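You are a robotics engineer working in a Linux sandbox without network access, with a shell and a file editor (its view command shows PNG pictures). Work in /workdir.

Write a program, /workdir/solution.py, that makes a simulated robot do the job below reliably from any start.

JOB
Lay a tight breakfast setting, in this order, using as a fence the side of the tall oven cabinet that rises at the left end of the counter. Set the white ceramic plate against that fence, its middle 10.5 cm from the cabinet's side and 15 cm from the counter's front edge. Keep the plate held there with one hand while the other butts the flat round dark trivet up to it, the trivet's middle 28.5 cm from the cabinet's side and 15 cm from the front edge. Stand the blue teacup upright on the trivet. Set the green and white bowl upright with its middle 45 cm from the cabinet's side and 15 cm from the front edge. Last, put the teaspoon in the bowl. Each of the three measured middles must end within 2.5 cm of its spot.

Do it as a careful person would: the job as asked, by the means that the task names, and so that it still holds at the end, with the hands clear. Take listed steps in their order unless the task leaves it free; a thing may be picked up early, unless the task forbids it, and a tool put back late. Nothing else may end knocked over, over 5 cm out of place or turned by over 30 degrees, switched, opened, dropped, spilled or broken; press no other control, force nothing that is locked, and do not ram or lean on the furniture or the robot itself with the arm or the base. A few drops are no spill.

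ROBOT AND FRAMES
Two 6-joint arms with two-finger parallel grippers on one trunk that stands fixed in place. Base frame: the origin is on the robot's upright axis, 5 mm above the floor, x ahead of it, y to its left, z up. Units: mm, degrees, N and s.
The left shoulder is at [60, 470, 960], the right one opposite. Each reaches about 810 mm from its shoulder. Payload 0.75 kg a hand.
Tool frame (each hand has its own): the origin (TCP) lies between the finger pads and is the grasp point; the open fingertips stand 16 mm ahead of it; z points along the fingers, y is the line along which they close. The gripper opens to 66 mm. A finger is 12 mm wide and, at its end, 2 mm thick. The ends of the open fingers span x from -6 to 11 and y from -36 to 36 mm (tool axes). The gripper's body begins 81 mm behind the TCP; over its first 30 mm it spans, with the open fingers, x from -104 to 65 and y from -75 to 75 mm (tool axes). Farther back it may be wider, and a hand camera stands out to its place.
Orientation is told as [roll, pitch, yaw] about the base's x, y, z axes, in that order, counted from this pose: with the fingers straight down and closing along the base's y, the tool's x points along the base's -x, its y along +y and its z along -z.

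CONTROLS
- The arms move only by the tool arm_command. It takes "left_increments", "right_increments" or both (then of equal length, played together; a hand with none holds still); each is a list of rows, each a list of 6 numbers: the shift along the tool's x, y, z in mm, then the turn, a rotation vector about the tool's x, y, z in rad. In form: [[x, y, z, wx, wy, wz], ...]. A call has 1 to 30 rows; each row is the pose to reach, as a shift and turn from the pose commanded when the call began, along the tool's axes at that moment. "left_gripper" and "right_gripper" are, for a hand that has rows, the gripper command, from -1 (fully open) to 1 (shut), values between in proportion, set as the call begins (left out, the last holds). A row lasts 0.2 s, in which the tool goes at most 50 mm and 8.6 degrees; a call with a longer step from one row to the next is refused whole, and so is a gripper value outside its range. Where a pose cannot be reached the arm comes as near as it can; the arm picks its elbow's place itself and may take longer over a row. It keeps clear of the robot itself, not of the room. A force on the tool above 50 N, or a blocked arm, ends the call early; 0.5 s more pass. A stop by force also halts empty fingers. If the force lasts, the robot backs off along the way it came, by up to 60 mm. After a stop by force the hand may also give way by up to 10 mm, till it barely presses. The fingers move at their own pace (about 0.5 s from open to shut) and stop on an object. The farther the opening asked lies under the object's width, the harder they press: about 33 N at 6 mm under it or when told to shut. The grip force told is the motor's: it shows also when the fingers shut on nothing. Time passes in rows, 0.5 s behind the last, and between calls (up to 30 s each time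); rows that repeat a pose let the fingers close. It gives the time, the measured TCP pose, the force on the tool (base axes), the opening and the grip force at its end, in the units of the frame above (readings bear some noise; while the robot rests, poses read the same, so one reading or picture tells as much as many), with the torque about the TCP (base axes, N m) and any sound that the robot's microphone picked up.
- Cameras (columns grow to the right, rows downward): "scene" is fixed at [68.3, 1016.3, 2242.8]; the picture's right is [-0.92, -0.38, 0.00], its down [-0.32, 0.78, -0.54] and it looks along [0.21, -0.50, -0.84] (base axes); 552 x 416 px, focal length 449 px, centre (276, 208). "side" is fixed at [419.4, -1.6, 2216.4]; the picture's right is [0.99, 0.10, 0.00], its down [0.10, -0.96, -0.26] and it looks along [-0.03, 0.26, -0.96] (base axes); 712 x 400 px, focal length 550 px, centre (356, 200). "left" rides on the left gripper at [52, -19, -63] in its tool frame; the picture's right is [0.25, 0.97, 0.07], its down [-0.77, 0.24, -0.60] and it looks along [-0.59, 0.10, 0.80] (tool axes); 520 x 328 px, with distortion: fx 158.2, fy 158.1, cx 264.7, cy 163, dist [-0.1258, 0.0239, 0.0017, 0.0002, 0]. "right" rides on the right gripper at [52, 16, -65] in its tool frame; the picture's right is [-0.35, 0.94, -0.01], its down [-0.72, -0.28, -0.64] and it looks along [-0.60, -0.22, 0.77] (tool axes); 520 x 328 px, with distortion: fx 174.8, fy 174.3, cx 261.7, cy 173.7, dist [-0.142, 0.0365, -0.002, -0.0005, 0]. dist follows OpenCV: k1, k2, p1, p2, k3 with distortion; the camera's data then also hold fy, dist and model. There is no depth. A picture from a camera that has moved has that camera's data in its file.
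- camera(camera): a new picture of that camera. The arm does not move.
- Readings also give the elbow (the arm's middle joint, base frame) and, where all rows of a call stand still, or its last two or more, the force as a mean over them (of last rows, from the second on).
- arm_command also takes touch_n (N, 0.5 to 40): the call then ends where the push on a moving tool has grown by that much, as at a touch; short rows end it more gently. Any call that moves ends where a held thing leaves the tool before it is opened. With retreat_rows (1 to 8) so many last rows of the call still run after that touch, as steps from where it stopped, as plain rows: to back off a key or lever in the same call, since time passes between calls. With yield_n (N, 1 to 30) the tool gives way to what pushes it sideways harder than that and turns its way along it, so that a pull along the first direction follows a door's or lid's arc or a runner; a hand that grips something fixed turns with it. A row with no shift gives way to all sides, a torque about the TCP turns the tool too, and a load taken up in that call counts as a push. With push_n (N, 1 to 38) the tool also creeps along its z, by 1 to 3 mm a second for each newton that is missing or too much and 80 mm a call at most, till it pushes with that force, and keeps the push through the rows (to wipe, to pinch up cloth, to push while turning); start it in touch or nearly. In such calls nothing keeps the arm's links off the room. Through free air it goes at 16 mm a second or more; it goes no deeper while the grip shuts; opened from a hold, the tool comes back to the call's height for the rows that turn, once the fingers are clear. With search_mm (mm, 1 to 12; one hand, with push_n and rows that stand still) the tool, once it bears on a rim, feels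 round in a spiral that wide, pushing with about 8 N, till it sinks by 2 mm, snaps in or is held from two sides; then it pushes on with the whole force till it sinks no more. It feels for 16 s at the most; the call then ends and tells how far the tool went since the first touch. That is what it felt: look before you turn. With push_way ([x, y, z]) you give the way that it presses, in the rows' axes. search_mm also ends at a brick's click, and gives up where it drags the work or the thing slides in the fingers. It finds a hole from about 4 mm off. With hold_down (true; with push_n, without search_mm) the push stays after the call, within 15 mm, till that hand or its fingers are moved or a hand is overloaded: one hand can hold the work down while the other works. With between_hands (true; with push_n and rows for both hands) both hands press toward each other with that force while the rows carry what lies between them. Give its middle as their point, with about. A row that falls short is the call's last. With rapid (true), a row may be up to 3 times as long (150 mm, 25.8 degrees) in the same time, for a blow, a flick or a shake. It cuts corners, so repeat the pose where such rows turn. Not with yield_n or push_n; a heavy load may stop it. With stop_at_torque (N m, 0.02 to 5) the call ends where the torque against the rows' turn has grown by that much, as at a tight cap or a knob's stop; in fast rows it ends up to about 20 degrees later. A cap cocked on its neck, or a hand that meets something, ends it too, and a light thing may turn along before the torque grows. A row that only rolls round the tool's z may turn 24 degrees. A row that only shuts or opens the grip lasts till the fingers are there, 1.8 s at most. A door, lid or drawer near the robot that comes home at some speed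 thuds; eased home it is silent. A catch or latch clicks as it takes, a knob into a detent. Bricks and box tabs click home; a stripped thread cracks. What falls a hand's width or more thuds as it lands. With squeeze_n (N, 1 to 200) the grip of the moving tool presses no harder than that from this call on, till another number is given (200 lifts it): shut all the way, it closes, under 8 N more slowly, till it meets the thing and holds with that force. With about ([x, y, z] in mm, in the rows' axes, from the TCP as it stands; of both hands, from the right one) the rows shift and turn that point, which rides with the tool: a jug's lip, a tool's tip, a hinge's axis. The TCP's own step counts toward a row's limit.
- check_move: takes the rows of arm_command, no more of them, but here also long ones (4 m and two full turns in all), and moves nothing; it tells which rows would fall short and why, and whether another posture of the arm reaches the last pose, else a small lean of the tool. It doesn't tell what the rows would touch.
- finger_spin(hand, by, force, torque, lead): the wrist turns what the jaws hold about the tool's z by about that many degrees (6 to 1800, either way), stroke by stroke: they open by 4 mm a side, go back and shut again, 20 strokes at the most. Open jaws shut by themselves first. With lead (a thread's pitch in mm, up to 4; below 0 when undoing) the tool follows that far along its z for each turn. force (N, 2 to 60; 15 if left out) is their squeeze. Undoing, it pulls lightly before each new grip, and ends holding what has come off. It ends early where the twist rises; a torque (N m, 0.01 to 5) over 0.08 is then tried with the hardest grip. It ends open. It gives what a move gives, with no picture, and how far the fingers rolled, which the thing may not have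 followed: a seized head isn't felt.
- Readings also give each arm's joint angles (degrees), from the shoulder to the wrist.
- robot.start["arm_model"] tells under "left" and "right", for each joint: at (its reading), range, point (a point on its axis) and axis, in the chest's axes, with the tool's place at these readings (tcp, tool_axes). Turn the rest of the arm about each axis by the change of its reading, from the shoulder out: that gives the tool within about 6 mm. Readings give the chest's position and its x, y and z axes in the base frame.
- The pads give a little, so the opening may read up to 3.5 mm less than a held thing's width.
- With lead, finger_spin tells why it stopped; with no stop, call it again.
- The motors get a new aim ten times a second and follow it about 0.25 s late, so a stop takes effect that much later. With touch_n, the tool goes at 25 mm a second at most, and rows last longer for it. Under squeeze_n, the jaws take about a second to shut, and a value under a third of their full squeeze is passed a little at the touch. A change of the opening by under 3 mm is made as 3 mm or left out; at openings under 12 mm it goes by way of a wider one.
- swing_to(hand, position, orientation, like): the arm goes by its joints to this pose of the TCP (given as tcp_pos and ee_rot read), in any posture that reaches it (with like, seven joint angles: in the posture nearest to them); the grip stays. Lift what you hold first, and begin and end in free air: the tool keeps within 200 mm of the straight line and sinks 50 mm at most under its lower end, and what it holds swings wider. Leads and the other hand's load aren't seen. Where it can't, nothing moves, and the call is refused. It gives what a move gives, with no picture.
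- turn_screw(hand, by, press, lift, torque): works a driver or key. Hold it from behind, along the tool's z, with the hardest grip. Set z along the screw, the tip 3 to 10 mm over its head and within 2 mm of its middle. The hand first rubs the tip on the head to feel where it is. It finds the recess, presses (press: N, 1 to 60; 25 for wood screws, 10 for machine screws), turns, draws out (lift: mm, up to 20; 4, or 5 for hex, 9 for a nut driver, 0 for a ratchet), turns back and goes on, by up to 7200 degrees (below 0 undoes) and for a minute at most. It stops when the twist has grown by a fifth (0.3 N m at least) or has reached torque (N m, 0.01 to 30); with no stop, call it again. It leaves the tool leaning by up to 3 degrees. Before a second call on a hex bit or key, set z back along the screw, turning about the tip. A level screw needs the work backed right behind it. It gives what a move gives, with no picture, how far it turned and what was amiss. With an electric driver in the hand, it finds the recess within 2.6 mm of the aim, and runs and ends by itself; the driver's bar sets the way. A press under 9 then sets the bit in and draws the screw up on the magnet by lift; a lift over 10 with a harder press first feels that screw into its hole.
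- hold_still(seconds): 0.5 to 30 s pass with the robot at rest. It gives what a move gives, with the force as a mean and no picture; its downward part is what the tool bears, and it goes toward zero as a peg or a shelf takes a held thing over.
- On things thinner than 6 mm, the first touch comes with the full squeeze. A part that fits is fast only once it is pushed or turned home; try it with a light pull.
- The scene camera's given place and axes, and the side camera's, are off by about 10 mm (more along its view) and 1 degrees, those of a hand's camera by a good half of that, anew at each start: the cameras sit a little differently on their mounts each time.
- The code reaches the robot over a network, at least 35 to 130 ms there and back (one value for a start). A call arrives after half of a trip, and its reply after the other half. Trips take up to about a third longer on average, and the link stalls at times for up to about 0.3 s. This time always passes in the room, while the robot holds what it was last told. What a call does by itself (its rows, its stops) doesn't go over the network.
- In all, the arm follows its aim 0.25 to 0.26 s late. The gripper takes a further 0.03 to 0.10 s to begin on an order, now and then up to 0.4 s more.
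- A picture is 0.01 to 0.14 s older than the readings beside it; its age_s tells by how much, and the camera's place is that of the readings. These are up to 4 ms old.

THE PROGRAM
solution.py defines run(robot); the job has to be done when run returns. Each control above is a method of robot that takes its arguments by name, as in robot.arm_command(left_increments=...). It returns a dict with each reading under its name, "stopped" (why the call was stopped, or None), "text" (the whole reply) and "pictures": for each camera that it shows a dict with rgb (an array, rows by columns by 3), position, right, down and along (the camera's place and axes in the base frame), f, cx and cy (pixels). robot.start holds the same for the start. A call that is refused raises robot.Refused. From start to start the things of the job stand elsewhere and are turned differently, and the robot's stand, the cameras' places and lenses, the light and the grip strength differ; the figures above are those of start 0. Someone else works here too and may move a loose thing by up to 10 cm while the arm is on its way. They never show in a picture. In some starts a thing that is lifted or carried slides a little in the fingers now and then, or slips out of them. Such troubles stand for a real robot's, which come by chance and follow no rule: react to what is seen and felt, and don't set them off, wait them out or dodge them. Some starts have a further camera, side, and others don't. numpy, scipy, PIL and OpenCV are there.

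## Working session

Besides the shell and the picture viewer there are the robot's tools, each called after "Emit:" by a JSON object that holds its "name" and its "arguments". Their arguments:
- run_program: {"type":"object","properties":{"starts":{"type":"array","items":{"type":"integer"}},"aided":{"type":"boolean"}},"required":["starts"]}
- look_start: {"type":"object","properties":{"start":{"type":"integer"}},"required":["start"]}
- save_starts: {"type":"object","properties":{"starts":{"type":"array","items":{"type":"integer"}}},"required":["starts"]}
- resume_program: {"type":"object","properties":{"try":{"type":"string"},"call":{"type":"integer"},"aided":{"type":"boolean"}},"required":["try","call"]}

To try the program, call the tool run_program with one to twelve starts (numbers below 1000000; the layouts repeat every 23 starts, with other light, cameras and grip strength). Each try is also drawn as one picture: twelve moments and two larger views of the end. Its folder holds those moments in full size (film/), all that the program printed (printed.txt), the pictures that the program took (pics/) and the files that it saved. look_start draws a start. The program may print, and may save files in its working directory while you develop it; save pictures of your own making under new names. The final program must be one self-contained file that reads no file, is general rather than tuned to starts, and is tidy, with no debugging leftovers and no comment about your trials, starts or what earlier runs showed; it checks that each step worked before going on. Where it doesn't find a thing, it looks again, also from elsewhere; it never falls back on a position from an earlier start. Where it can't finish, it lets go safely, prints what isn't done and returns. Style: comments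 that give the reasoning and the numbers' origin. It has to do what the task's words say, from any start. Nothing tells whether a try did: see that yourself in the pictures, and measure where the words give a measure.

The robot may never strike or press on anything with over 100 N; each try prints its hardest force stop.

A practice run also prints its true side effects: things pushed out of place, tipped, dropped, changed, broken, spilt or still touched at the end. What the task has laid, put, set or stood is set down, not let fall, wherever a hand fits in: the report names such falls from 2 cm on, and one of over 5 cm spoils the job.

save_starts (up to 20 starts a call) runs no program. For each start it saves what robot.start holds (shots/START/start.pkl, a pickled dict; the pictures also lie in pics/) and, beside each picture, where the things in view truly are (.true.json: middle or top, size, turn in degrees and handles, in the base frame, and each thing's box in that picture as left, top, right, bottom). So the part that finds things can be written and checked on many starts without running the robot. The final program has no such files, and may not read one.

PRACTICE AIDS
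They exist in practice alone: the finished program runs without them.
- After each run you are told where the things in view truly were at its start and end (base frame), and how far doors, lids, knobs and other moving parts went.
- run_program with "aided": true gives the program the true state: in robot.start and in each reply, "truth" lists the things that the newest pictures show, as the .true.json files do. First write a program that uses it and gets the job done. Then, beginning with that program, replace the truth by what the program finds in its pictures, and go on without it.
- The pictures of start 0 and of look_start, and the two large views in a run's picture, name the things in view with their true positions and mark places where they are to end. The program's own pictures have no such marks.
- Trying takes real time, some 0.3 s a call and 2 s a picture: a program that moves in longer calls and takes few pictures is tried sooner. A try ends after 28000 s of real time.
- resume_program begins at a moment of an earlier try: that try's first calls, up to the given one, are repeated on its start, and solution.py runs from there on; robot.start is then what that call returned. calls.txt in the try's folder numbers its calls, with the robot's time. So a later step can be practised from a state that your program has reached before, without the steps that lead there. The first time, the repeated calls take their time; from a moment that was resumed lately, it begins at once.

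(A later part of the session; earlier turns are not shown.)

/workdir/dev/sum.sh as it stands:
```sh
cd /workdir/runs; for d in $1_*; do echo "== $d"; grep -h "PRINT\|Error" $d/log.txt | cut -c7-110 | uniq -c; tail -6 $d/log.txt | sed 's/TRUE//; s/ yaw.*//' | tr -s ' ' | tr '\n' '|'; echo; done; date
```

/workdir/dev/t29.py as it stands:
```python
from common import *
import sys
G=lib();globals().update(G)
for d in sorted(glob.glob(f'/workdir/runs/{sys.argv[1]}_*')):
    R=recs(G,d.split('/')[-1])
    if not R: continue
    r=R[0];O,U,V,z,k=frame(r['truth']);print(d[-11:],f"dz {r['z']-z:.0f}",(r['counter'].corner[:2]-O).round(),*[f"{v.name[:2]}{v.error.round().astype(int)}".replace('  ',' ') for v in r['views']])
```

Emit:
{"name": "run_program", "arguments": {"starts": [12,4,18,15,3,11], "aided": true}}

```text
start 12: the program ran to its end; ended at 333 s after 216 calls; force stops 0; side effects: none; picture: runs/016_start12/film.png
truly, at the start (base frame, mm): side plate middle [465.0, -51.0, 930.0], turned -96.0 degrees; back counter top [560.0, -101.0, 920.0], turned -96.0 degrees; round trivet middle [370.0, -250.0, 925.0], turned 82.0 degrees; teacup middle [636.0, -155.0, 951.0], turned 33.0 degrees; cereal bowl middle [363.0, -457.0, 952.0], turned 6.0 degrees; teaspoon middle [590.0, -317.0, 927.0], turned -18.0 degrees; microwave door middle [421.0, 744.0, 1314.0], turned to 0.0 degrees (shut 0.0, open 95.0); oven temperature dial middle [354.0, 389.0, 948.0], turned to 0.0 degrees (shut 0.0, open 280.0); tissue box middle [351.0, -642.0, 996.0], turned -89.0 degrees; lid middle [647.0, -449.0, 1038.0], turned -115.0 degrees; honey jar middle [647.0, -449.0, 981.0], turned -115.0 degrees
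truly, at the end (base frame, mm): side plate middle [477.0, 155.0, 934.0], turned -106.0 degrees; back counter top [560.0, -101.0, 920.0], turned -96.0 degrees; round trivet middle [418.0, 41.0, 925.0], turned 69.0 degrees; teacup middle [495.0, -24.0, 951.0], turned 39.0 degrees; cereal bowl middle [455.0, -202.0, 952.0], turned 8.0 degrees; teaspoon middle [424.0, -193.0, 966.0], turned -17.0 degrees; microwave start button middle [371.0, 420.0, 1246.0], slid to -0.0 (shut 0.0, open 2.0); oven temperature dial middle [354.0, 389.0, 948.0], turned to 0.0 degrees (shut 0.0, open 280.0); microwave stop button middle [378.0, 480.0, 1246.0], slid to -0.0 (shut 0.0, open 2.0)
truly, parts that move: microwave door turns from 0 (shut) to 95 (open) degrees: 0 at the start, 0 to 0 on the way, 0 at the end; oven temperature dial turns from 0 (shut) to 280 (open) degrees: 0 at the start, 0 to 0 on the way, 0 at the end; second back drawer slides from 0 (shut) to 380 (open) mm: 0 at the start, 0 to 0 on the way, 0 at the end; first back drawer slides from 0 (shut) to 380 (open) mm: 0 at the start, 0 to 0 on the way, 0 at the end; microwave start button slides from 0 (shut) to 2 (open) mm: -0 at the start, -0 to -0 on the way, -0 at the end; microwave stop button slides from 0 (shut) to 2 (open) mm: -0 at the start, -0 to -0 on the way, -0 at the end
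Not done: making sure at the end that the trivet is still in its place.

start 4: the program ran to its end; ended at 324 s after 200 calls; force stops 1, the hardest at 50 N; side effects: none; picture: runs/016_start4/film.png
truly, at the start (base frame, mm): side plate middle [490.0, 63.0, 918.0], turned -84.0 degrees; back counter top [594.0, 34.0, 908.0], turned -84.0 degrees; round trivet middle [461.0, -129.0, 913.0], turned -84.0 degrees; teacup middle [611.0, -80.0, 939.0], turned -104.0 degrees; cereal bowl middle [477.0, -329.0, 940.0], turned -81.0 degrees; teaspoon middle [657.0, -257.0, 915.0], turned -158.0 degrees; oven temperature dial middle [288.0, 468.0, 936.0], turned to 0.0 degrees (shut 0.0, open 280.0)
truly, at the end (base frame, mm): side plate middle [467.0, 266.0, 918.0], turned -85.0 degrees; back counter top [594.0, 34.0, 908.0], turned -84.0 degrees; round trivet middle [491.0, 96.0, 913.0], turned -69.0 degrees; teacup middle [495.0, 80.0, 949.0], turned -94.0 degrees; cereal bowl middle [515.0, -81.0, 940.0], turned -79.0 degrees; teaspoon middle [533.0, -66.0, 952.0], turned -141.0 degrees; oven temperature dial middle [288.0, 468.0, 936.0], turned to 0.0 degrees (shut 0.0, open 280.0)
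truly, parts that move: oven temperature dial turns from 0 (shut) to 280 (open) degrees: 0 at the start, 0 to 0 on the way, 0 at the end; second back drawer slides from 0 (shut) to 380 (open) mm: 0 at the start, 0 to 0 on the way, 0 at the end; first back drawer slides from 0 (shut) to 380 (open) mm: 0 at the start, 0 to 0 on the way, 0 at the end; microwave timer dial turns from 0 (shut) to 300 (open) degrees: 0 at the start, 0 to 0 on the way, 0 at the end
Setback: the right arm's move was stopped.
The setting is laid.

start 18: the program ran to its end; ended at 334 s after 206 calls; force stops 0; side effects: none; picture: runs/016_start18/film.png
truly, at the start (base frame, mm): side plate middle [514.0, 91.0, 918.0], turned -94.0 degrees; back counter top [611.0, 43.0, 908.0], turned -94.0 degrees; round trivet middle [451.0, -93.0, 913.0], turned -94.0 degrees; teacup middle [623.0, -109.0, 939.0], turned -101.0 degrees; cereal bowl middle [434.0, -379.0, 944.0], turned 173.0 degrees; teaspoon middle [621.0, -246.0, 916.0], turned -178.0 degrees; oven temperature dial middle [388.0, 526.0, 936.0], turned to 0.0 degrees (shut 0.0, open 280.0); lid middle [640.0, -332.0, 1034.0], turned -61.0 degrees; honey jar middle [640.0, -332.0, 973.0], turned -61.0 degrees; tissue box middle [458.0, -547.0, 984.0], turned -94.0 degrees
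truly, at the end (base frame, mm): side plate middle [525.0, 295.0, 918.0], turned -94.0 degrees; back counter top [611.0, 43.0, 908.0], turned -94.0 degrees; round trivet middle [517.0, 122.0, 913.0], turned -93.0 degrees; teacup middle [517.0, 109.0, 949.0], turned -94.0 degrees; cereal bowl middle [511.0, -48.0, 944.0], turned 179.0 degrees; teaspoon middle [621.0, -246.0, 916.0], turned -178.0 degrees; oven temperature dial middle [388.0, 526.0, 936.0], turned to 0.0 degrees (shut 0.0, open 280.0)
truly, parts that move: oven temperature dial turns from 0 (shut) to 280 (open) degrees: 0 at the start, 0 to 0 on the way, 0 at the end; second back drawer slides from 0 (shut) to 380 (open) mm: 0 at the start, 0 to 0 on the way, 0 at the end; first back drawer slides from 0 (shut) to 380 (open) mm: 0 at the start, 0 to 0 on the way, 0 at the end; microwave timer dial turns from 0 (shut) to 300 (open) degrees: 0 at the start, 0 to 0 on the way, 0 at the end
Setback: no hand can get at the spoon.
Setback: no hand can get at the spoon.
Setback: no hand can get at the spoon.
Setback: no hand can get at the spoon.
Setback: no hand can get at the spoon.
Setback: no hand can get at the spoon.
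Setback: no hand can get at the spoon.
Setback: no hand can get at the spoon.
Setback: no hand can get at the spoon.
Setback: no hand can get at the spoon.
Setback: no hand can get at the spoon.
Setback: no hand can get at the spoon.
Setback: no hand can get at the spoon.
Setback: no hand can get at the spoon.
Not done: putting the spoon in its place.

start 15: the program ran to its end; ended at 395 s after 265 calls; force stops 3, the hardest at 50 N; side effects: none; picture: runs/016_start15/film.png
truly, at the start (base frame, mm): side plate middle [488.0, 36.0, 915.0], turned -86.0 degrees; back counter top [590.0, 3.0, 905.0], turned -86.0 degrees; round trivet middle [451.0, -154.0, 910.0], turned -86.0 degrees; teacup middle [665.0, -52.0, 936.0], turned 71.0 degrees; cereal bowl middle [441.0, -348.0, 939.0], turned 81.0 degrees; teaspoon middle [681.0, -201.0, 912.0], turned 140.0 degrees; oven temperature dial middle [300.0, 448.0, 933.0], turned to 0.0 degrees (shut 0.0, open 280.0); microwave timer dial middle [301.0, 512.0, 1306.0], turned to 0.0 degrees (shut 0.0, open 300.0); microwave door middle [303.0, 810.0, 1299.0], turned to 0.0 degrees (shut 0.0, open 95.0); oven light button middle [264.0, 1054.0, 919.0], slid to -0.0 (shut 0.0, open 2.0); lid middle [688.0, -368.0, 1016.0], turned -62.0 degrees
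truly, at the end (base frame, mm): side plate middle [465.0, 234.0, 915.0], turned -84.0 degrees; back counter top [590.0, 3.0, 905.0], turned -86.0 degrees; round trivet middle [483.0, 66.0, 910.0], turned -84.0 degrees; teacup middle [670.0, -43.0, 936.0], turned 89.0 degrees; cereal bowl middle [441.0, -348.0, 939.0], turned 81.0 degrees; teaspoon middle [681.0, -201.0, 912.0], turned 140.0 degrees; microwave start button middle [312.0, 482.0, 1231.0], slid to -0.0 (shut 0.0, open 2.0); oven temperature dial middle [300.0, 448.0, 933.0], turned to 0.0 degrees (shut 0.0, open 280.0); microwave timer dial middle [301.0, 512.0, 1306.0], turned to 0.0 degrees (shut 0.0, open 300.0); microwave stop button middle [308.0, 542.0, 1231.0], slid to -0.0 (shut 0.0, open 2.0)
truly, parts that move: oven temperature dial turns from 0 (shut) to 280 (open) degrees: 0 at the start, 0 to 0 on the way, 0 at the end; microwave timer dial turns from 0 (shut) to 300 (open) degrees: 0 at the start, 0 to 0 on the way, 0 at the end; microwave door turns from 0 (shut) to 95 (open) degrees: 0 at the start, 0 to 0 on the way, 0 at the end; oven light button slides from 0 (shut) to 2 (open) mm: -0 at the start, -0 to -0 on the way, -0 at the end; second back drawer slides from 0 (shut) to 380 (open) mm: 0 at the start, 0 to 0 on the way, 0 at the end; first back drawer slides from 0 (shut) to 380 (open) mm: 63.9 at the start, 63.9 to 63.9 on the way, 63.9 at the end; microwave start button slides from 0 (shut) to 2 (open) mm: -0 at the start, -0 to -0 on the way, -0 at the end; microwave stop button slides from 0 (shut) to 2 (open) mm: -0 at the start, -0 to -0 on the way, -0 at the end
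Setback: the right arm's move was stopped.
Setback: the right arm's move was stopped.
Giving up: the right arm's move was stopped.
Not done: putting the cup in its place; putting the bowl in its place; putting the spoon in its place.

start 3: the program ran to its end; ended at 558 s after 386 calls; force stops 0; side effects: teaspoon was dropped, not set down; teaspoon was let fall 10 cm into its place; picture: runs/016_start3/film.png
truly, at the start (base frame, mm): side plate middle [462.0, 35.0, 917.0], turned -95.0 degrees; back counter top [559.0, -13.0, 907.0], turned -95.0 degrees; round trivet middle [397.0, -148.0, 911.0], turned -95.0 degrees; teacup middle [624.0, -58.0, 938.0], turned 58.0 degrees; cereal bowl middle [351.0, -408.0, 941.0], turned 77.0 degrees; teaspoon middle [588.0, -182.0, 914.0], turned -130.0 degrees; microwave stop button middle [362.0, 562.0, 1233.0], slid to -0.0 (shut 0.0, open 2.0); microwave door middle [398.0, 828.0, 1300.0], turned to 0.0 degrees (shut 0.0, open 95.0); oven temperature dial middle [340.0, 471.0, 935.0], turned to 0.0 degrees (shut 0.0, open 280.0); lid middle [655.0, -375.0, 1032.0], turned -35.0 degrees
truly, at the end (base frame, mm): side plate middle [480.0, 239.0, 917.0], turned -98.0 degrees; back counter top [559.0, -13.0, 907.0], turned -95.0 degrees; round trivet middle [427.0, 98.0, 911.0], turned -94.0 degrees; teacup middle [481.0, 62.0, 948.0], turned 65.0 degrees; cereal bowl middle [455.0, -122.0, 941.0], turned 80.0 degrees; teaspoon middle [584.0, -81.0, 915.0], turned -159.0 degrees; oven temperature dial middle [340.0, 471.0, 935.0], turned to 0.0 degrees (shut 0.0, open 280.0)
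truly, parts that move: microwave stop button slides from 0 (shut) to 2 (open) mm: -0 at the start, -0 to -0 on the way, -0 at the end; microwave door turns from 0 (shut) to 95 (open) degrees: 0 at the start, 0 to 0 on the way, 0 at the end; oven temperature dial turns from 0 (shut) to 280 (open) degrees: 0 at the start, 0 to 0 on the way, 0 at the end; second back drawer slides from 0 (shut) to 380 (open) mm: 0 at the start, 0 to 0 on the way, 0 at the end; first back drawer slides from 0 (shut) to 380 (open) mm: 68.8 at the start, 68.8 to 68.8 on the way, 68.8 at the end; microwave timer dial turns from 0 (shut) to 300 (open) degrees: 0 at the start, 0 to 0 on the way, 0 at the end
Setback: the spoon is no longer seen where it was.
Setback: the spoon is no longer seen where it was.
Setback: the spoon is no longer seen where it was.
Setback: the spoon is no longer seen where it was.
Setback: the spoon is no longer seen where it was.
Setback: the spoon is no longer seen where it was.
Setback: the right arm's move was stopped.
Setback: no hand can get at the spoon.
Setback: the right arm's move was stopped.
Setback: no hand can get at the spoon.
Setback: no hand can get at the spoon.
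Setback: no hand can get at the spoon.
Setback: no hand can get at the spoon.
Setback: no hand can get at the spoon.
Not done: putting the spoon in its place.

start 11: the program ran to its end; ended at 543 s after 329 calls; force stops 0; side effects: none; picture: runs/016_start11/film.png
truly, at the start (base frame, mm): side plate middle [471.0, 124.0, 922.0], turned -89.0 degrees; back counter top [572.0, 86.0, 912.0], turned -89.0 degrees; round trivet middle [424.0, -64.0, 917.0], turned -89.0 degrees; teacup middle [658.0, 88.0, 943.0], turned -139.0 degrees; cereal bowl middle [459.0, -251.0, 948.0], turned 178.0 degrees; teaspoon middle [622.0, -191.0, 920.0], turned 116.0 degrees; tissue box middle [479.0, -474.0, 989.0], turned -79.0 degrees; lid middle [720.0, -259.0, 1038.0], turned -42.0 degrees
truly, at the end (base frame, mm): side plate middle [470.0, 329.0, 922.0], turned -90.0 degrees; back counter top [572.0, 86.0, 912.0], turned -89.0 degrees; round trivet middle [471.0, 152.0, 917.0], turned -66.0 degrees; teacup middle [472.0, 135.0, 953.0], turned -127.0 degrees; cereal bowl middle [475.0, -20.0, 948.0], turned 171.0 degrees; teaspoon middle [498.0, -33.0, 961.0], turned 150.0 degrees; oven temperature dial middle [306.0, 546.0, 940.0], turned to 0.0 degrees (shut 0.0, open 280.0); microwave timer dial middle [310.0, 609.0, 1313.0], turned to 0.0 degrees (shut 0.0, open 300.0); tissue box middle [479.0, -474.0, 989.0], turned -79.0 degrees
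truly, parts that move: oven temperature dial turns from 0 (shut) to 280 (open) degrees: 0 at the start, 0 to 0 on the way, 0 at the end; microwave timer dial turns from 0 (shut) to 300 (open) degrees: 0 at the start, 0 to 0 on the way, 0 at the end; second back drawer slides from 0 (shut) to 380 (open) mm: 46.7 at the start, 46.7 to 46.7 on the way, 46.7 at the end; first back drawer slides from 0 (shut) to 380 (open) mm: 0 at the start, 0 to 0 on the way, 0 at the end
Setback: the plate is no longer seen where it was.
Setback: the spoon is not between the fingers.
The setting is laid.
```

```bash
cd /workdir/dev; sh sum.sh 016 | grep -v Setback; python3 t29.py 016; cd ../runs; grep -n "" 016_start12/log.txt | sed -n '/find trivet.* \[2[0-9][0-9]/,$p' | head -90 | cut -c1-200
```

```text
== 016_start11
      1 noside
      1 The setting is laid.
98.721432345|plate [ 95. 152.] z[ 0. 20.] tilt 0|trivet [272. 150.] z[-1. 11.] tilt 0|cup [279. 159.] z[10. 72.] tilt 0|bowl [444. 151.] z[ 0. 72.] tilt 0|spoon [458. 174.] z[ 2. 96.] tilt 33|
== 016_start12
      1 Not done: making sure at the end that the trivet is still in its place.
62.953707449|plate [ 94. 141.] z[-4. 31.] tilt 4|trivet [214. 94.] z[-1. 11.] tilt 0|cup [279. 168.] z[ 0. 62.] tilt 0|bowl [451. 156.] z[ 0. 64.] tilt 0|spoon [446. 124.] z[ 1. 92.] tilt 37|
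== 016_start15
      1 noside
      1 Giving up: the right arm's move was stopped.
      1 Not done: putting the cup in its place; putting the bowl in its place; putting the spoon in its place.
59.170909865999995|plate [101. 141.] z[ 0. 20.] tilt 0|trivet [270. 148.] z[-1. 11.] tilt 0|cup [404. 325.] z[ 0. 62.] tilt 0|bowl [680. 77.] z[ 0. 67.] tilt 0|spoon [550. 327.] z[ 0. 14.] tilt 0|
== 016_start18
      1 noside
      1 Not done: putting the spoon in its place.
82.191436149|plate [ 95. 147.] z[ 0. 20.] tilt 0|trivet [268. 151.] z[-1. 11.] tilt 0|cup [268. 151.] z[10. 72.] tilt 0|bowl [438. 157.] z[ 0. 72.] tilt 0|spoon [628. 280.] z[ 0. 15.] tilt 0|
== 016_start3
      1 Not done: putting the spoon in its place.
145.591962949|plate [ 96. 149.] z[ 0. 20.] tilt 0|trivet [241. 109.] z[-2. 10.] tilt 0|cup [284. 161.] z[10. 72.] tilt 0|bowl [458. 156.] z[ 0. 69.] tilt 0|spoon [406. 281.] z[-4. 19.] tilt 176|
== 016_start4
      1 noside
      1 The setting is laid.
53.5209997|plate [ 96. 148.] z[ 0. 20.] tilt 0|trivet [268. 154.] z[-1. 11.] tilt 0|cup [271. 159.] z[10. 72.] tilt 0|bowl [446. 159.] z[ 0. 64.] tilt 0|spoon [433. 179.] z[ 1. 86.] tilt 34|
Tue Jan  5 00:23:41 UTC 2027
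016_start11 dz -1 [-0. -5.] ri[ 2 0 -1 0 0 -1] ri[ 3 0 -1 0 0 -1] le[-1 1 1 -2 2 -1] le[-1 -2 1 -2 2 -1] sc[-7 4 4 0 0 -1]
016_start12 dz -0 [-1.  2.] ri[-1 -2 2 -2 1 -2] ri[-2 0 2 -1 1 -2] le[ 1 0 -3 3 -1 -2] si[4 2 5 0 0 0] sc[ 5 4 3 0 -1 0] le[ 0 0 -3 2 -1 -2]
016_start15 dz -2 [-5.  5.] ri[ 3 3 0 -3 -2 -1] ri[ 2 -1 1 -4 -2 0] le[-4 -1 0 -3 1 1] le[-2 -3 1 -3 0 1] sc[ 5 4 -4 -1 0 0]
016_start18 dz -5 [0. 7.] ri[ 0 -5 0 0 2 3] ri[ 0 -4 0 0 1 3] le[-1 4 0 -3 2 0] le[-1 2 1 -3 1 0] sc[ 6 8 -2 1 1 0]
/016_start3 dz 4 [ -2. -13.] ri[-2 -1 1 -1 -2 0] ri[-2 -2 2 -2 -2 0] le[ 1 2 -1 1 2 0] le[0 1 1 1 2 0] si[-2 3 0 0 0 0] sc[11 -2 -8 -1 0 0]
/016_start4 dz -1 [-2.  3.] ri[-1 -5 2 -1 1 2] ri[-2 -5 2 -1 1 2] le[ 0 4 1 0 1 -1] le[ 0 4 1 0 1 -2] sc[ 10  5 -16 -1  0  0]
67:  find trivet OK 0.51 r78.0 [298. 146.   0.]  TRUE [294. 147.] z[-1. 11.] tilt 0 yaw 81.0
68:   #90 mv r [336. 129.  20.] miss [ 0.6 -1.5 -1.3 -0.4 -0.1  0.2] J [ 46  42   0  50   0  88 -22] o 66.0
69:   #91 mv r [349. 126.  31.] miss [ -1.6   3.  -12.6  -0.9   1.3   0.3] J [ 46  40   0  53   0  88 -23] o 66.0
70:   #92 grip r (66.0,) {} 66.0 [346. 124.  18.]
71:   #93 mv r [345. 124.  66.] miss [ 1.3  0.9 -2.7 -0.2 -0.1  0. ] J [ 46  41   0  42   0  98 -23] o 66.0
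72:   #94 mv r [346. 122. 133.] miss [ -0.4   4.1 -11.4  -0.9   0.9   0.3] J [ 46  39   0  34   0 103 -22] o 66.0
73:   #95 grip r (66.0,) {} 66.0 [342. 121. 122.]
74:  locate right 161 [ 0.3 -5.5  0.2 -1.6  0.2 -1.9]
75:  find trivet OK 0.73 r75.0 [270. 151.   0.]  TRUE [269. 151.] z[-1. 11.] tilt 0 yaw 81.0
76:  find plate OK 0.87 r99.0 [ 94. 152.   0.]  TRUE [ 95. 150.] z[-5. 33.] tilt 5 yaw -98.0
77:   #100 grip l (26,) {} 26.0 [90. 54. 33.]
78:   #101 mv l [90. 32. 54.] miss [ 2.3 -1.9  9.2 -0.9 -1.1 -0.1] J [ 60   0   0 117 -55  45   2] o 26.0
79:   #102 mv l [ 90. -17. 110.] miss [ 1.3  0.5  3.5 -0.3 -0.6 -0.1] J [ 68  -9   0 117 -50  56  -1] o 26.0
80:   #103 grip l (66.0,) {} 66.0 [ 90. -17. 114.]
81:  plan 9 right (array([373., 293.,  57.]), array([ 16., -20.,   0.,  51.])) (array([247., 120.,  66.]), array([ 16., -20.,   0.,  51.]))
82:   #104 mv l [ 90. -17. 165.] miss [ 0.4 -0.3  1.5 -0.1 -0.5  0. ] J [ 68 -11   0 109 -46  63  -9] o 66.0
83:   #105 mv l [  32. -168.  230.] miss [ 0.2  0.2  2.5 -0.4 -1.2 -0.3] J [ 63 -19   0  91   1 106  10] o 66.0
84:   #106 mv r [346. 116. 165.] miss [-2.2 -2.2  1.2 -0.3  0.2  0.2] J [ 46  33   0  37   0 100 -22] o 66.0
85:   #107 mv r [399. 264. 165.] miss [-1.6  0.5 -2.6 -0.6  0.8  0.2] J [ 30  38   0  33   5  84 -22] o 66.0
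86:   #108 mv r [399. 264. 139.] miss [-0.7 -1.4 -8.  -0.6  1.2 -0.3] J [ 30  34   0  44   5  76 -23] o 66.0
87:  locate right 211 [-0.  -3.6 -3.7 -0.9  1.1 -1.7]
88:  find cup OK 0.75 r42.0 [396. 322.   0.] 40 TRUE [394. 321.] z[ 0. 62.] tilt 0 yaw 33.0
89:  plan 5 right (array([373., 292.,  57.]), array([ 16., -20.,   0.,  51.])) (array([247., 120.,  66.]), array([ 16., -20.,   0.,  51.]))
90:   #113 grip r (32,) {} 32.0 [399. 263. 127.]
91:   #114 mv r [386. 278.  98.] miss [-5.2  1.9 -1.6 -0.4  1.1  0.4] J [ 31  38   0  45   4  72 -23] o 32.0
92:   #115 mv r [386. 278.  98.] miss [-2.8 -0.7 -4.4 -0.4  1.1  0.1] J [ 31  38   0  45   4  71 -23] o 32.0
93:   #116 mv r [386. 278.  98.] miss [-2.3 -1.6 -5.4 -0.4  1.1  0.1] J [ 31  38   0  46   4  71 -23] o 32.0
94:  locate right 265 [-0.3 -3.  -4.  -0.9  1.  -1.6]
95:  find cup OK 0.71 r42.0 [397. 324.   0.] 45 TRUE [394. 321.] z[ 0. 62.] tilt 0 yaw 33.0
96:   #121 mv r [374. 294.  57.] miss [-2.7 -1.   1.1 -0.4  1.   0.1] J [ 31  43   0  42   4  69 -23] o 32.0
97:   #122 grip r (0,) {'squeeze': 32} 4.3 [373. 292.  57.]
98:   #123 mv r [374. 294.  81.] miss [-2.   0.2 -3.  -0.2  0.8  0.3] J [ 31  44   0  36   4  74 -23] o 4.3
99:   #124 mv r [374. 294.  81.] miss [-2.1 -1.  -6.4 -0.5  1.2 -0.2] J [ 31  44   0  37   4  74 -22] o 4.3
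100:   #125 mv r [374. 294.  81.] miss [-1.8 -1.2 -5.4 -0.5  1.1 -0.2] J [ 31  44   0  36   4  74 -22] o 4.3
101:   #126 mv r [247. 120.  81.] miss [ 1.7 -6.   0.5 -0.8 -0.2 -0.1] J [53 36  0 51 -8 68  2] o 2.9
102:   #127 mv r [247. 120.  81.] miss [ 1.7 -4.4  0.3 -0.8 -0.2 -0.2] J [54 36  0 50 -8 68  2] o 2.9
103:   #128 mv r [247. 120.  81.] miss [ 1.8 -2.9 -0.1 -0.8 -0.3 -0.1] J [54 36  0 50 -8 68  2] o 2.9
104:  locate right 121 [ 0.3 -4.3 -3.1 -1.1  0.4 -2. ]
105:  find trivet NO 0.27 r72.0 [215.  90.   0.]  TRUE [214.  94.] z[-1. 11.] tilt 0 yaw 69.0 HELD TRUE [276. 161.] z[-10.  83.] tilt 14 yaw 45.0
106:   #133 mv r [247. 120.  63.] miss [-4.7  1.6 -0.8 -0.9 -0.2  0.5] J [54 36  0 54 -7 64  2] o 3.8
107:   #134 mv r [248. 125.  64.] miss [-0.5  0.9  3.6  0.2 -0.4  0.2] J [53 37  0 52 -6 64  1] o 3.4
108:   #135 grip r (32,) {} 32.4 [248. 126.  66.]
109:   #136 mv r [257. 116. 111.] miss [-4.5  3.6  9.8  0.7 -0.7  0.3] J [54 34  0 48 -6 71  1] o 32.4
110:   #137 mv r [275.  88. 184.] miss [-0.6 -0.7  2.3  0.2 -0.   0.3] J [55 28  0 45 -6 80  1] o 32.4
111:   #138 grip r (66.0,) {} 66.0 [277.  87. 189.]
112:  locate right 219 [ 0.8 -4.5 -3.3 -1.1  0.5 -2.1]
113:  find cup OK 0.83 r40.0 [284. 165.   9.] 150 TRUE [279. 168.] z[ 0. 62.] tilt 0 yaw 39.0
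114:  plan 5 right (array([681.,  39.,  58.]), array([ -5., -22.,   0.,  52.])) (array([413.,  97.,  58.]), array([ -5., -22.,   0.,  52.]))
115:   #143 mv r [677.   5. 165.] miss [-5.9 -1.9  2.1  0.9 -0.8  0.1] J [ 28 -39   0 121 -13  79 -26] o 66.0
116:   #144 mv r [677.   5. 141.] miss [-2.9  0.2  0.7  0.2 -0.2  0.4] J [ 28 -38   0 125 -13  75 -25] o 66.0
117:  locate right 232 [ 0.1 -5.4  0.1 -0.7  0.4 -2. ]
118:  find bowl OK 1.00 r69.0 [718.  92.   0.]  TRUE [715.  91.] z[ 0. 64.] tilt 0 yaw 6.0
119:  plan 2 right (array([681.,  39.,  58.]), array([ -5., -22.,   0.,  52.])) (array([413.,  97.,  58.]), array([ -5., -22.,   0.,  52.]))
120:   #149 grip r (36,) {} 36.0 [678.   2. 145.]
121:   #150 mv r [678.  22. 100.] miss [-1.   1.  -1.   0.3  0.5  0.1] J [ 25 -34   0 131 -13  64 -25] o 36.0
122:  locate right 173 [ 0.6 -5.   0.3 -0.8  0.4 -1.9]
123:  find bowl OK 0.95 r71.0 [716.  90.   0.]  TRUE [715.  91.] z[ 0. 64.] tilt 0 yaw 6.0
124:   #155 mv r [679.  37.  58.] miss [-0.   0.7 -0.4  0.1  0.4  0.1] J [ 22 -29   0 136 -14  54 -25] o 36.0
125:   #156 grip r (0,) {'squeeze': 32} 9.1 [679.  37.  56.]
126:   #157 mv r [679.  37.  74.] miss [-1.2  0.6 -3.6  0.2  0.4  0.2] J [ 22 -30   0 134 -13  57 -26] o 9.1
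127:   #158 mv r [679.  37.  74.] miss [ 0.1  2.   0.4  0.4 -0.1  0. ] J [ 22 -30   0 134 -13  57 -26] o 9.1
128:   #159 mv r [413.  97.  74.] miss [-0.1  1.1 -3.7 -0.2  0.3  0. ] J [ 51  14   0  87 -21  68   4] o 9.1
129:   #160 mv r [413.  97.  74.] miss [-0.3  1.  -2.8 -0.2  0.3 -0.3] J [ 52  14   0  87 -21  69   4] o 9.1
130:   #161 mv r [413.  97.  55.] miss [-1.1 -0.1  2.2  0.1 -0.1 -0.2] J [ 52  14   0  90 -22  66   6] o 9.1
131:   #162 grip r (36,) {} 36.1 [413.  96.  57.]
132:   #163 mv r [412.  85. 103.] miss [ 1.1  0.4 -0.5  0.  -0.1  0.1] J [ 53  12   0  84 -21  73   4] o 36.1
133:   #164 mv r [408.  59. 167.] miss [-0.4  1.4 -0.8  0.1 -0.1  0. ] J [ 56  10   0  76 -21  85   3] o 36.1
134:   #165 grip r (66.0,) {} 66.0 [407.  58. 168.]
135:  locate right 173 [ 0.9 -5.4  0.3 -1.  -0.4 -2.2]
136:  find bowl OK 0.96 r71.0 [453. 155.   0.]  TRUE [451. 156.] z[ 0. 64.] tilt 0 yaw 8.0
137:  plan 16 right (array([551., 289.,  16.]), array([ -2.,  -5.,   0., -18.])) (array([445., 116.,  65.]), array([  8.,  26.,  -0., -18.]))
138:   #170 mv r [551. 276. 165.] miss [ 1.6  0.6 -0.7  0.2  0.   0.4] J [ 19  34   0  36  -2 100  34] o 66.0
139:   #171 mv r [549. 281. 106.] miss [-0.4  0.3  2.6  0.5 -0.2  0.1] J [19 37  0 40 -2 98 34] o 66.0
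140:  locate right 200 [-1.7  0.2  0.4 -1.7  1.1 -2. ]
141:  find spoon OK 0.85 r75.0 [556. 304.   0.] 162 TRUE [552. 302.] z[ 0. 14.] tilt 0 yaw -18.0
142:  plan 6 right (array([554., 295.,  16.]), array([ -2.,  -5.,   0., -18.])) (array([445., 116.,  65.]), array([  8.,  26.,  -0., -18.]))
143:   #176 grip r (30,) {} 30.0 [543. 278. 107.]
144:   #177 mv r [553. 291.  61.] miss [-0.6  1.  -5.5 -0.1  0.7  0.2] J [17 37  0 51 -1 87 33] o 30.0
145:   #178 mv r [553. 291.  61.] miss [-0.6  0.2 -1.6  0.1  0.5  0.1] J [17 36  0 51 -1 87 33] o 30.0
146:  locate right 325 [-1.3  0.4  0.1 -1.6  1.1 -1.8]
147:  find spoon OK 0.73 r70.0 [556. 302.   0.] 160 TRUE [552. 302.] z[ 0. 14.] tilt 0 yaw -18.0
148:   #183 mv r [554. 293.  15.] miss [-1.8  1.3  3.8  0.3  0.   0.1] J [17 36  0 59 -1 79 34] o 30.2
149:   #184 grip r (14,) {} 15.1 [555. 292.  18.]
150:   #185 mv r [554. 293.  13.] miss [-1.8 -0.8  4.4  0.1  0.1  0.1] J [17 36  0 59 -2 79 33] o 14.8
151:   #186 mv r [553. 295.   9.] miss [-3.4 -1.4  8.5  0.1  0.4  0.1] J [17 37  0 59 -2 79 33] o 15.5
152:   #187 grip r (0,) {'squeeze': 32} 5.1 [556. 292.  18.]
153:   #188 mv r [554. 292. 126.] miss [-0.5  1.7 -3.   0.1  0.5  0. ] J [ 17  40   0  34  -1 101  33] o 5.1
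154:   #189 mv r [554. 292. 126.] miss [ 0.6  0.8 -6.3  0.1  0.7  0. ] J [ 17  40   0  34  -1 101  33] o 5.1
155:   #190 mv r [554. 292. 126.] miss [-0.5  0.7 -1.4  0.2  0.5  0.1] J [ 17  40   0  33  -1 101  33] o 5.1
156:   #191 mv r [445. 116. 126.] miss [-1.2 -1.1  6.3  0.1 -0.9 -0. ] J [ 30  32   0  49  22 115  52] o 5.1
```

View /workdir/runs/016_start12/film.png

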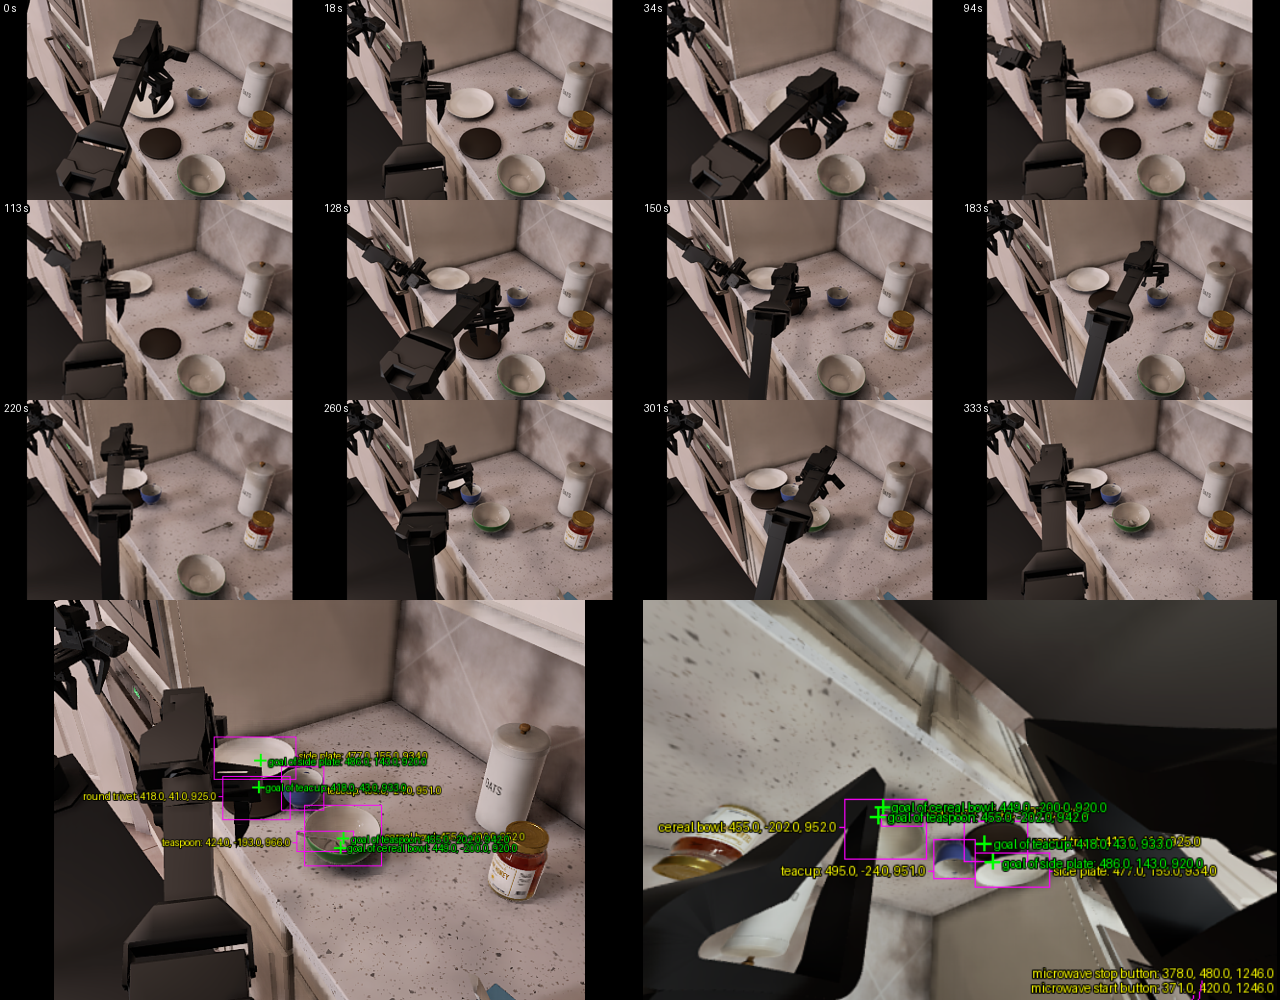

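```bash
cd /workdir/runs; echo 15; grep -B16 -A3 "!! stroke" 016_start15/log.txt | cut -c1-190 | head -48; echo 4; grep -B14 -A12 "!! stroke" 016_start4/log.txt | cut -c1-190
```

```text
15
   #195 mv l [  67. -144.  247.] miss [-0.8  0.7  3.7 -0.2 -1.  -0. ] J [ 64 -18   0  90  -3 109   6] o 65.9
   #196 mv r [406. 112. 165.] miss [ 0.6  0.5 10.4  0.7 -1.   0.1] J [ 39  37   0  33  18  94 -42] o 65.9
   #197 mv r [439. 242. 165.] miss [-2.8 -1.7 -0.5 -0.3  0.3  0.3] J [ 32  30   0  57  19  46 -29] o 65.9
   #198 mv r [439. 242. 116.] miss [  0.4  -0.1 -11.2  -0.5   1.3  -0.3] J [ 32  32   0  65  22  37 -33] o 65.9
  locate right 203 [-0.5  8.2 -5.5 -2.2 -1.7  0.3]
  find cup OK 0.80 r42.0 [421. 319.   0.] 55 TRUE [412. 316.] z[ 0. 62.] tilt 0 yaw 71.0
  plan 18 right (array([393., 296.,  59.]), array([ 36., -36.,   0.,  53.])) (array([253., 127.,  68.]), array([ 36., -36.,   0.,  53.]))
   #202 grip r (32,) {} 32.1 [433. 238. 103.]
   #203 mv r [415. 270.  88.] miss [-17.3  17.9  -6.7  -0.4   1.2   2. ] J [ 34  40   0  56  19  37 -29] o 32.1
   #204 mv r [415. 270.  88.] miss [-0.1  1.2 -1.  -0.   0.2  0.2] J [ 33  41   0  54  19  37 -29] o 32.1
  locate right 206 [-0.4 10.  -5.9 -2.1 -1.8  0.2]
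  find cup OK 0.78 r42.0 [421. 320.   0.] 55 TRUE [412. 316.] z[ 0. 62.] tilt 0 yaw 71.0
   #208 mv r [392. 297.  59.] miss [-9.9 13.5  1.7 -0.  -0.   1.2] J [ 34  52   0  39  16  41 -26] o 32.1
   #209 mv r [403. 306.  57.] miss [-1.8  2.9 -0.4  0.3  0.2 -0. ] J [ 32  53   0  37  18  42 -27] o 32.1
   #210 grip r (0,) {'squeeze': 32} 6.5 [402. 305.  56.]
   #211 mv r [392. 297.  83.] miss [-23.7  31.6  -9.4  -0.6   1.2   2.8] J [ 36  53   0  33  15  46 -23] o 6.2
  !! stroke Setback("the right arm's move was stopped")
PRINT Setback: the right arm's move was stopped.
   #213 grip r (32,) {} 32.4 [382. 289.  68.]
   #214 mv r [397. 272. 106.] miss [-4.8 -1.7 27.5  1.3 -2.   0.4] J [ 34  42   0  43  16  46 -25] o 32.4
--
  find cup OK 0.61 r44.0 [411. 310.   0.] 40 TRUE [401. 311.] z[ 0. 62.] tilt 0 yaw 69.0
  plan 19 right (array([381., 285.,  62.]), array([ 36., -36.,   0.,  53.])) (array([252., 125.,  71.]), array([ 36., -36.,   0.,  53.]))
   #224 mv r [426. 232. 165.] miss [-3.1 -0.  11.7  0.5 -0.7  0.4] J [ 34  29   0  58  16  44 -25] o 65.9
   #225 mv r [426. 232. 119.] miss [ 0.5 -0.3  2.7  0.1 -0.6  0.3] J [ 33  30   0  67  20  35 -30] o 65.9
  locate right 196 [-0.9  9.2 -5.5 -2.1 -1.9  0.2]
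  find cup OK 0.87 r42.0 [411. 314.   0.] 55 TRUE [401. 311.] z[ 0. 62.] tilt 0 yaw 69.0
  plan 19 right (array([382., 291.,  59.]), array([ 36., -36.,   0.,  53.])) (array([253., 127.,  68.]), array([ 36., -36.,   0.,  53.]))
   #229 grip r (32,) {} 32.1 [424. 231. 116.]
   #230 mv r [405. 264.  88.] miss [-1.5  3.4 -2.6  0.3 -0.   0.4] J [ 34  41   0  55  18  36 -28] o 32.1
   #231 mv r [405. 264.  88.] miss [ 1.6  2.1 -0.   0.1 -0.2  0.3] J [ 34  41   0  54  18  37 -27] o 32.1
  locate right 197 [-1.1  9.4 -5.6 -2.1 -1.9  0.1]
  find cup OK 0.81 r42.0 [411. 315.   0.] 55 TRUE [401. 311.] z[ 0. 62.] tilt 0 yaw 69.0
   #235 mv r [382. 292.  59.] miss [-0.1  1.4 -4.  -0.5 -0.1  0.4] J [ 34  53   0  37  15  41 -24] o 32.1
   #236 mv r [384. 293.  63.] miss [ 0.3  1.9 -5.5 -0.3  0.   0.2] J [ 34  53   0  36  15  42 -24] o 32.1
   #237 grip r (0,) {'squeeze': 32} 6.5 [383. 293.  57.]
   #238 mv r [383. 292.  83.] miss [ -1.3   1.1 -16.2  -0.9   1.8   0.1] J [ 34  53   0  34  15  45 -23] o 6.2
  !! stroke Setback("the right arm's move was stopped")
PRINT Setback: the right arm's move was stopped.
   #240 grip r (32,) {} 32.1 [383. 289.  61.]
   #241 mv r [397. 272.  99.] miss [-0.2 -3.4  2.7  0.3 -0.4 -0.1] J [ 34  44   0  46  15  43 -24] o 32.1
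--
   #243 grip r (66.0,) {} 65.9 [435. 231. 154.]
  locate right 266 [-0.8  8.4 -5.  -2.2 -1.9 -0.2]
  find cup OK 0.65 r42.0 [409. 314.   0.] 55 TRUE [400. 312.] z[ 0. 62.] tilt 0 yaw 76.0
  plan 19 right (array([381., 291.,  59.]), array([ 36., -36.,   0.,  53.])) (array([253., 127.,  68.]), array([ 36., -36.,   0.,  53.]))
   #247 mv r [425. 238. 116.] miss [ 3.9 -0.   0.4  0.3 -0.4 -0.3] J [ 33  32   0  64  19  35 -29] o 65.9
  locate right 206 [-0.9  9.3 -5.6 -2.1 -2.   0.1]
4
  plan 13 right (array([424., 236.,  58.]), array([ 37., -27.,   0.,  62.])) (array([255., 129.,  67.]), array([ 37., -27.,   0.,  62.]))
   #111 grip r (32,) {} 32.0 [470. 189. 116.]
   #112 mv r [448. 214.  90.] miss [-8.1  7.9 -3.1 -0.4  0.7  1.2] J [ 35  33   0  66  24  39 -38] o 32.0
   #113 mv r [448. 214.  90.] miss [-1.4  1.  -3.4 -0.3  0.7  0.3] J [ 34  33   0  66  24  39 -39] o 32.0
   #114 mv r [448. 214.  90.] miss [-0.8  0.  -4.1 -0.3  0.7 -0.1] J [ 34  33   0  66  24  39 -38] o 32.0
  locate right 92 [ 0.6 -3.7 -5.6 -2.8 -0.4  1.9]
  find cup OK 0.64 r42.0 [448. 263.   0.] -100 TRUE [443. 260.] z[ 0. 62.] tilt 0 yaw -104.0
   #118 mv r [424. 235.  58.] miss [-2.4  1.7 -3.1 -0.1  0.5  0.2] J [ 35  41   0  57  23  39 -37] o 32.0
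   #119 mv r [425. 238.  62.] miss [-0.9  0.9 -3.  -0.   0.5  0.1] J [ 35  41   0  56  23  40 -37] o 32.0
   #120 grip r (0,) {'squeeze': 32} 6.1 [425. 237.  58.]
   #121 mv r [424. 235.  82.] miss [ -3.3   1.8 -17.1  -0.8   1.7  -0. ] J [ 35  41   0  54  21  42 -34] o 5.8
   #122 mv r [424. 235.  82.] miss [-0.3  0.7  0.6  0.   0.6 -0. ] J [ 35  40   0  53  21  43 -34] o 5.8
   #123 mv r [255. 129.  82.] miss [ -0.2  -0.2 -11.5  -0.9   0.6  -0.1] J [56 49  0 40 -2 45 -4] o 5.8
   #124 mv r [255. 129.  82.] miss [-0.8  0.8 -5.6 -0.5  0.8 -0.2] J [56 49  0 38 -2 46 -3] o 5.8
  !! stroke Setback("the right arm's move was stopped")
PRINT Setback: the right arm's move was stopped.
   #126 grip r (32,) {} 32.0 [254. 127.  70.]
   #127 mv r [270. 113. 110.] miss [-2.6 -1.6 21.8  1.7 -1.3 -0.1] J [56 40  0 45 -2 47 -3] o 32.0
   #128 mv r [309.  77. 180.] miss [-1.8  0.1  8.1  0.7 -0.6  0.2] J [56 26  0 59 -2 47 -3] o 32.0
   #129 grip r (66.0,) {} 65.9 [309.  74. 189.]
  locate right 156 [ 1.3 -2.5 -5.9 -3.2 -1.3  1.7]
  find cup OK 0.59 r42.0 [264. 164.   0.] -85 TRUE [271. 159.] z[10. 72.] tilt 0 yaw -94.0
  plan 8 right (array([657.,  40.,  60.]), array([ -1., -22.,   0.,  62.])) (array([410.,  97.,  60.]), array([ -1., -22.,   0.,  62.]))
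   #133 mv r [652.   7. 165.] miss [-0.8 -1.   5.5  1.7 -0.6 -0.1] J [ 33 -11   0 101 -10  71 -24] o 65.9
   #134 mv r [652.   7. 143.] miss [-1.5  1.5  8.2  1.5 -1.   0.6] J [ 34 -11   0 105 -10  67 -24] o 65.9
  locate right 158 [-0.6 -7.3 -1.  -2.7  0.6  1.9]
  find bowl OK 1.07 r71.0 [697.  93.   0.]  TRUE [689.  96.] z[ 0. 64.] tilt 0 yaw -81.0
```

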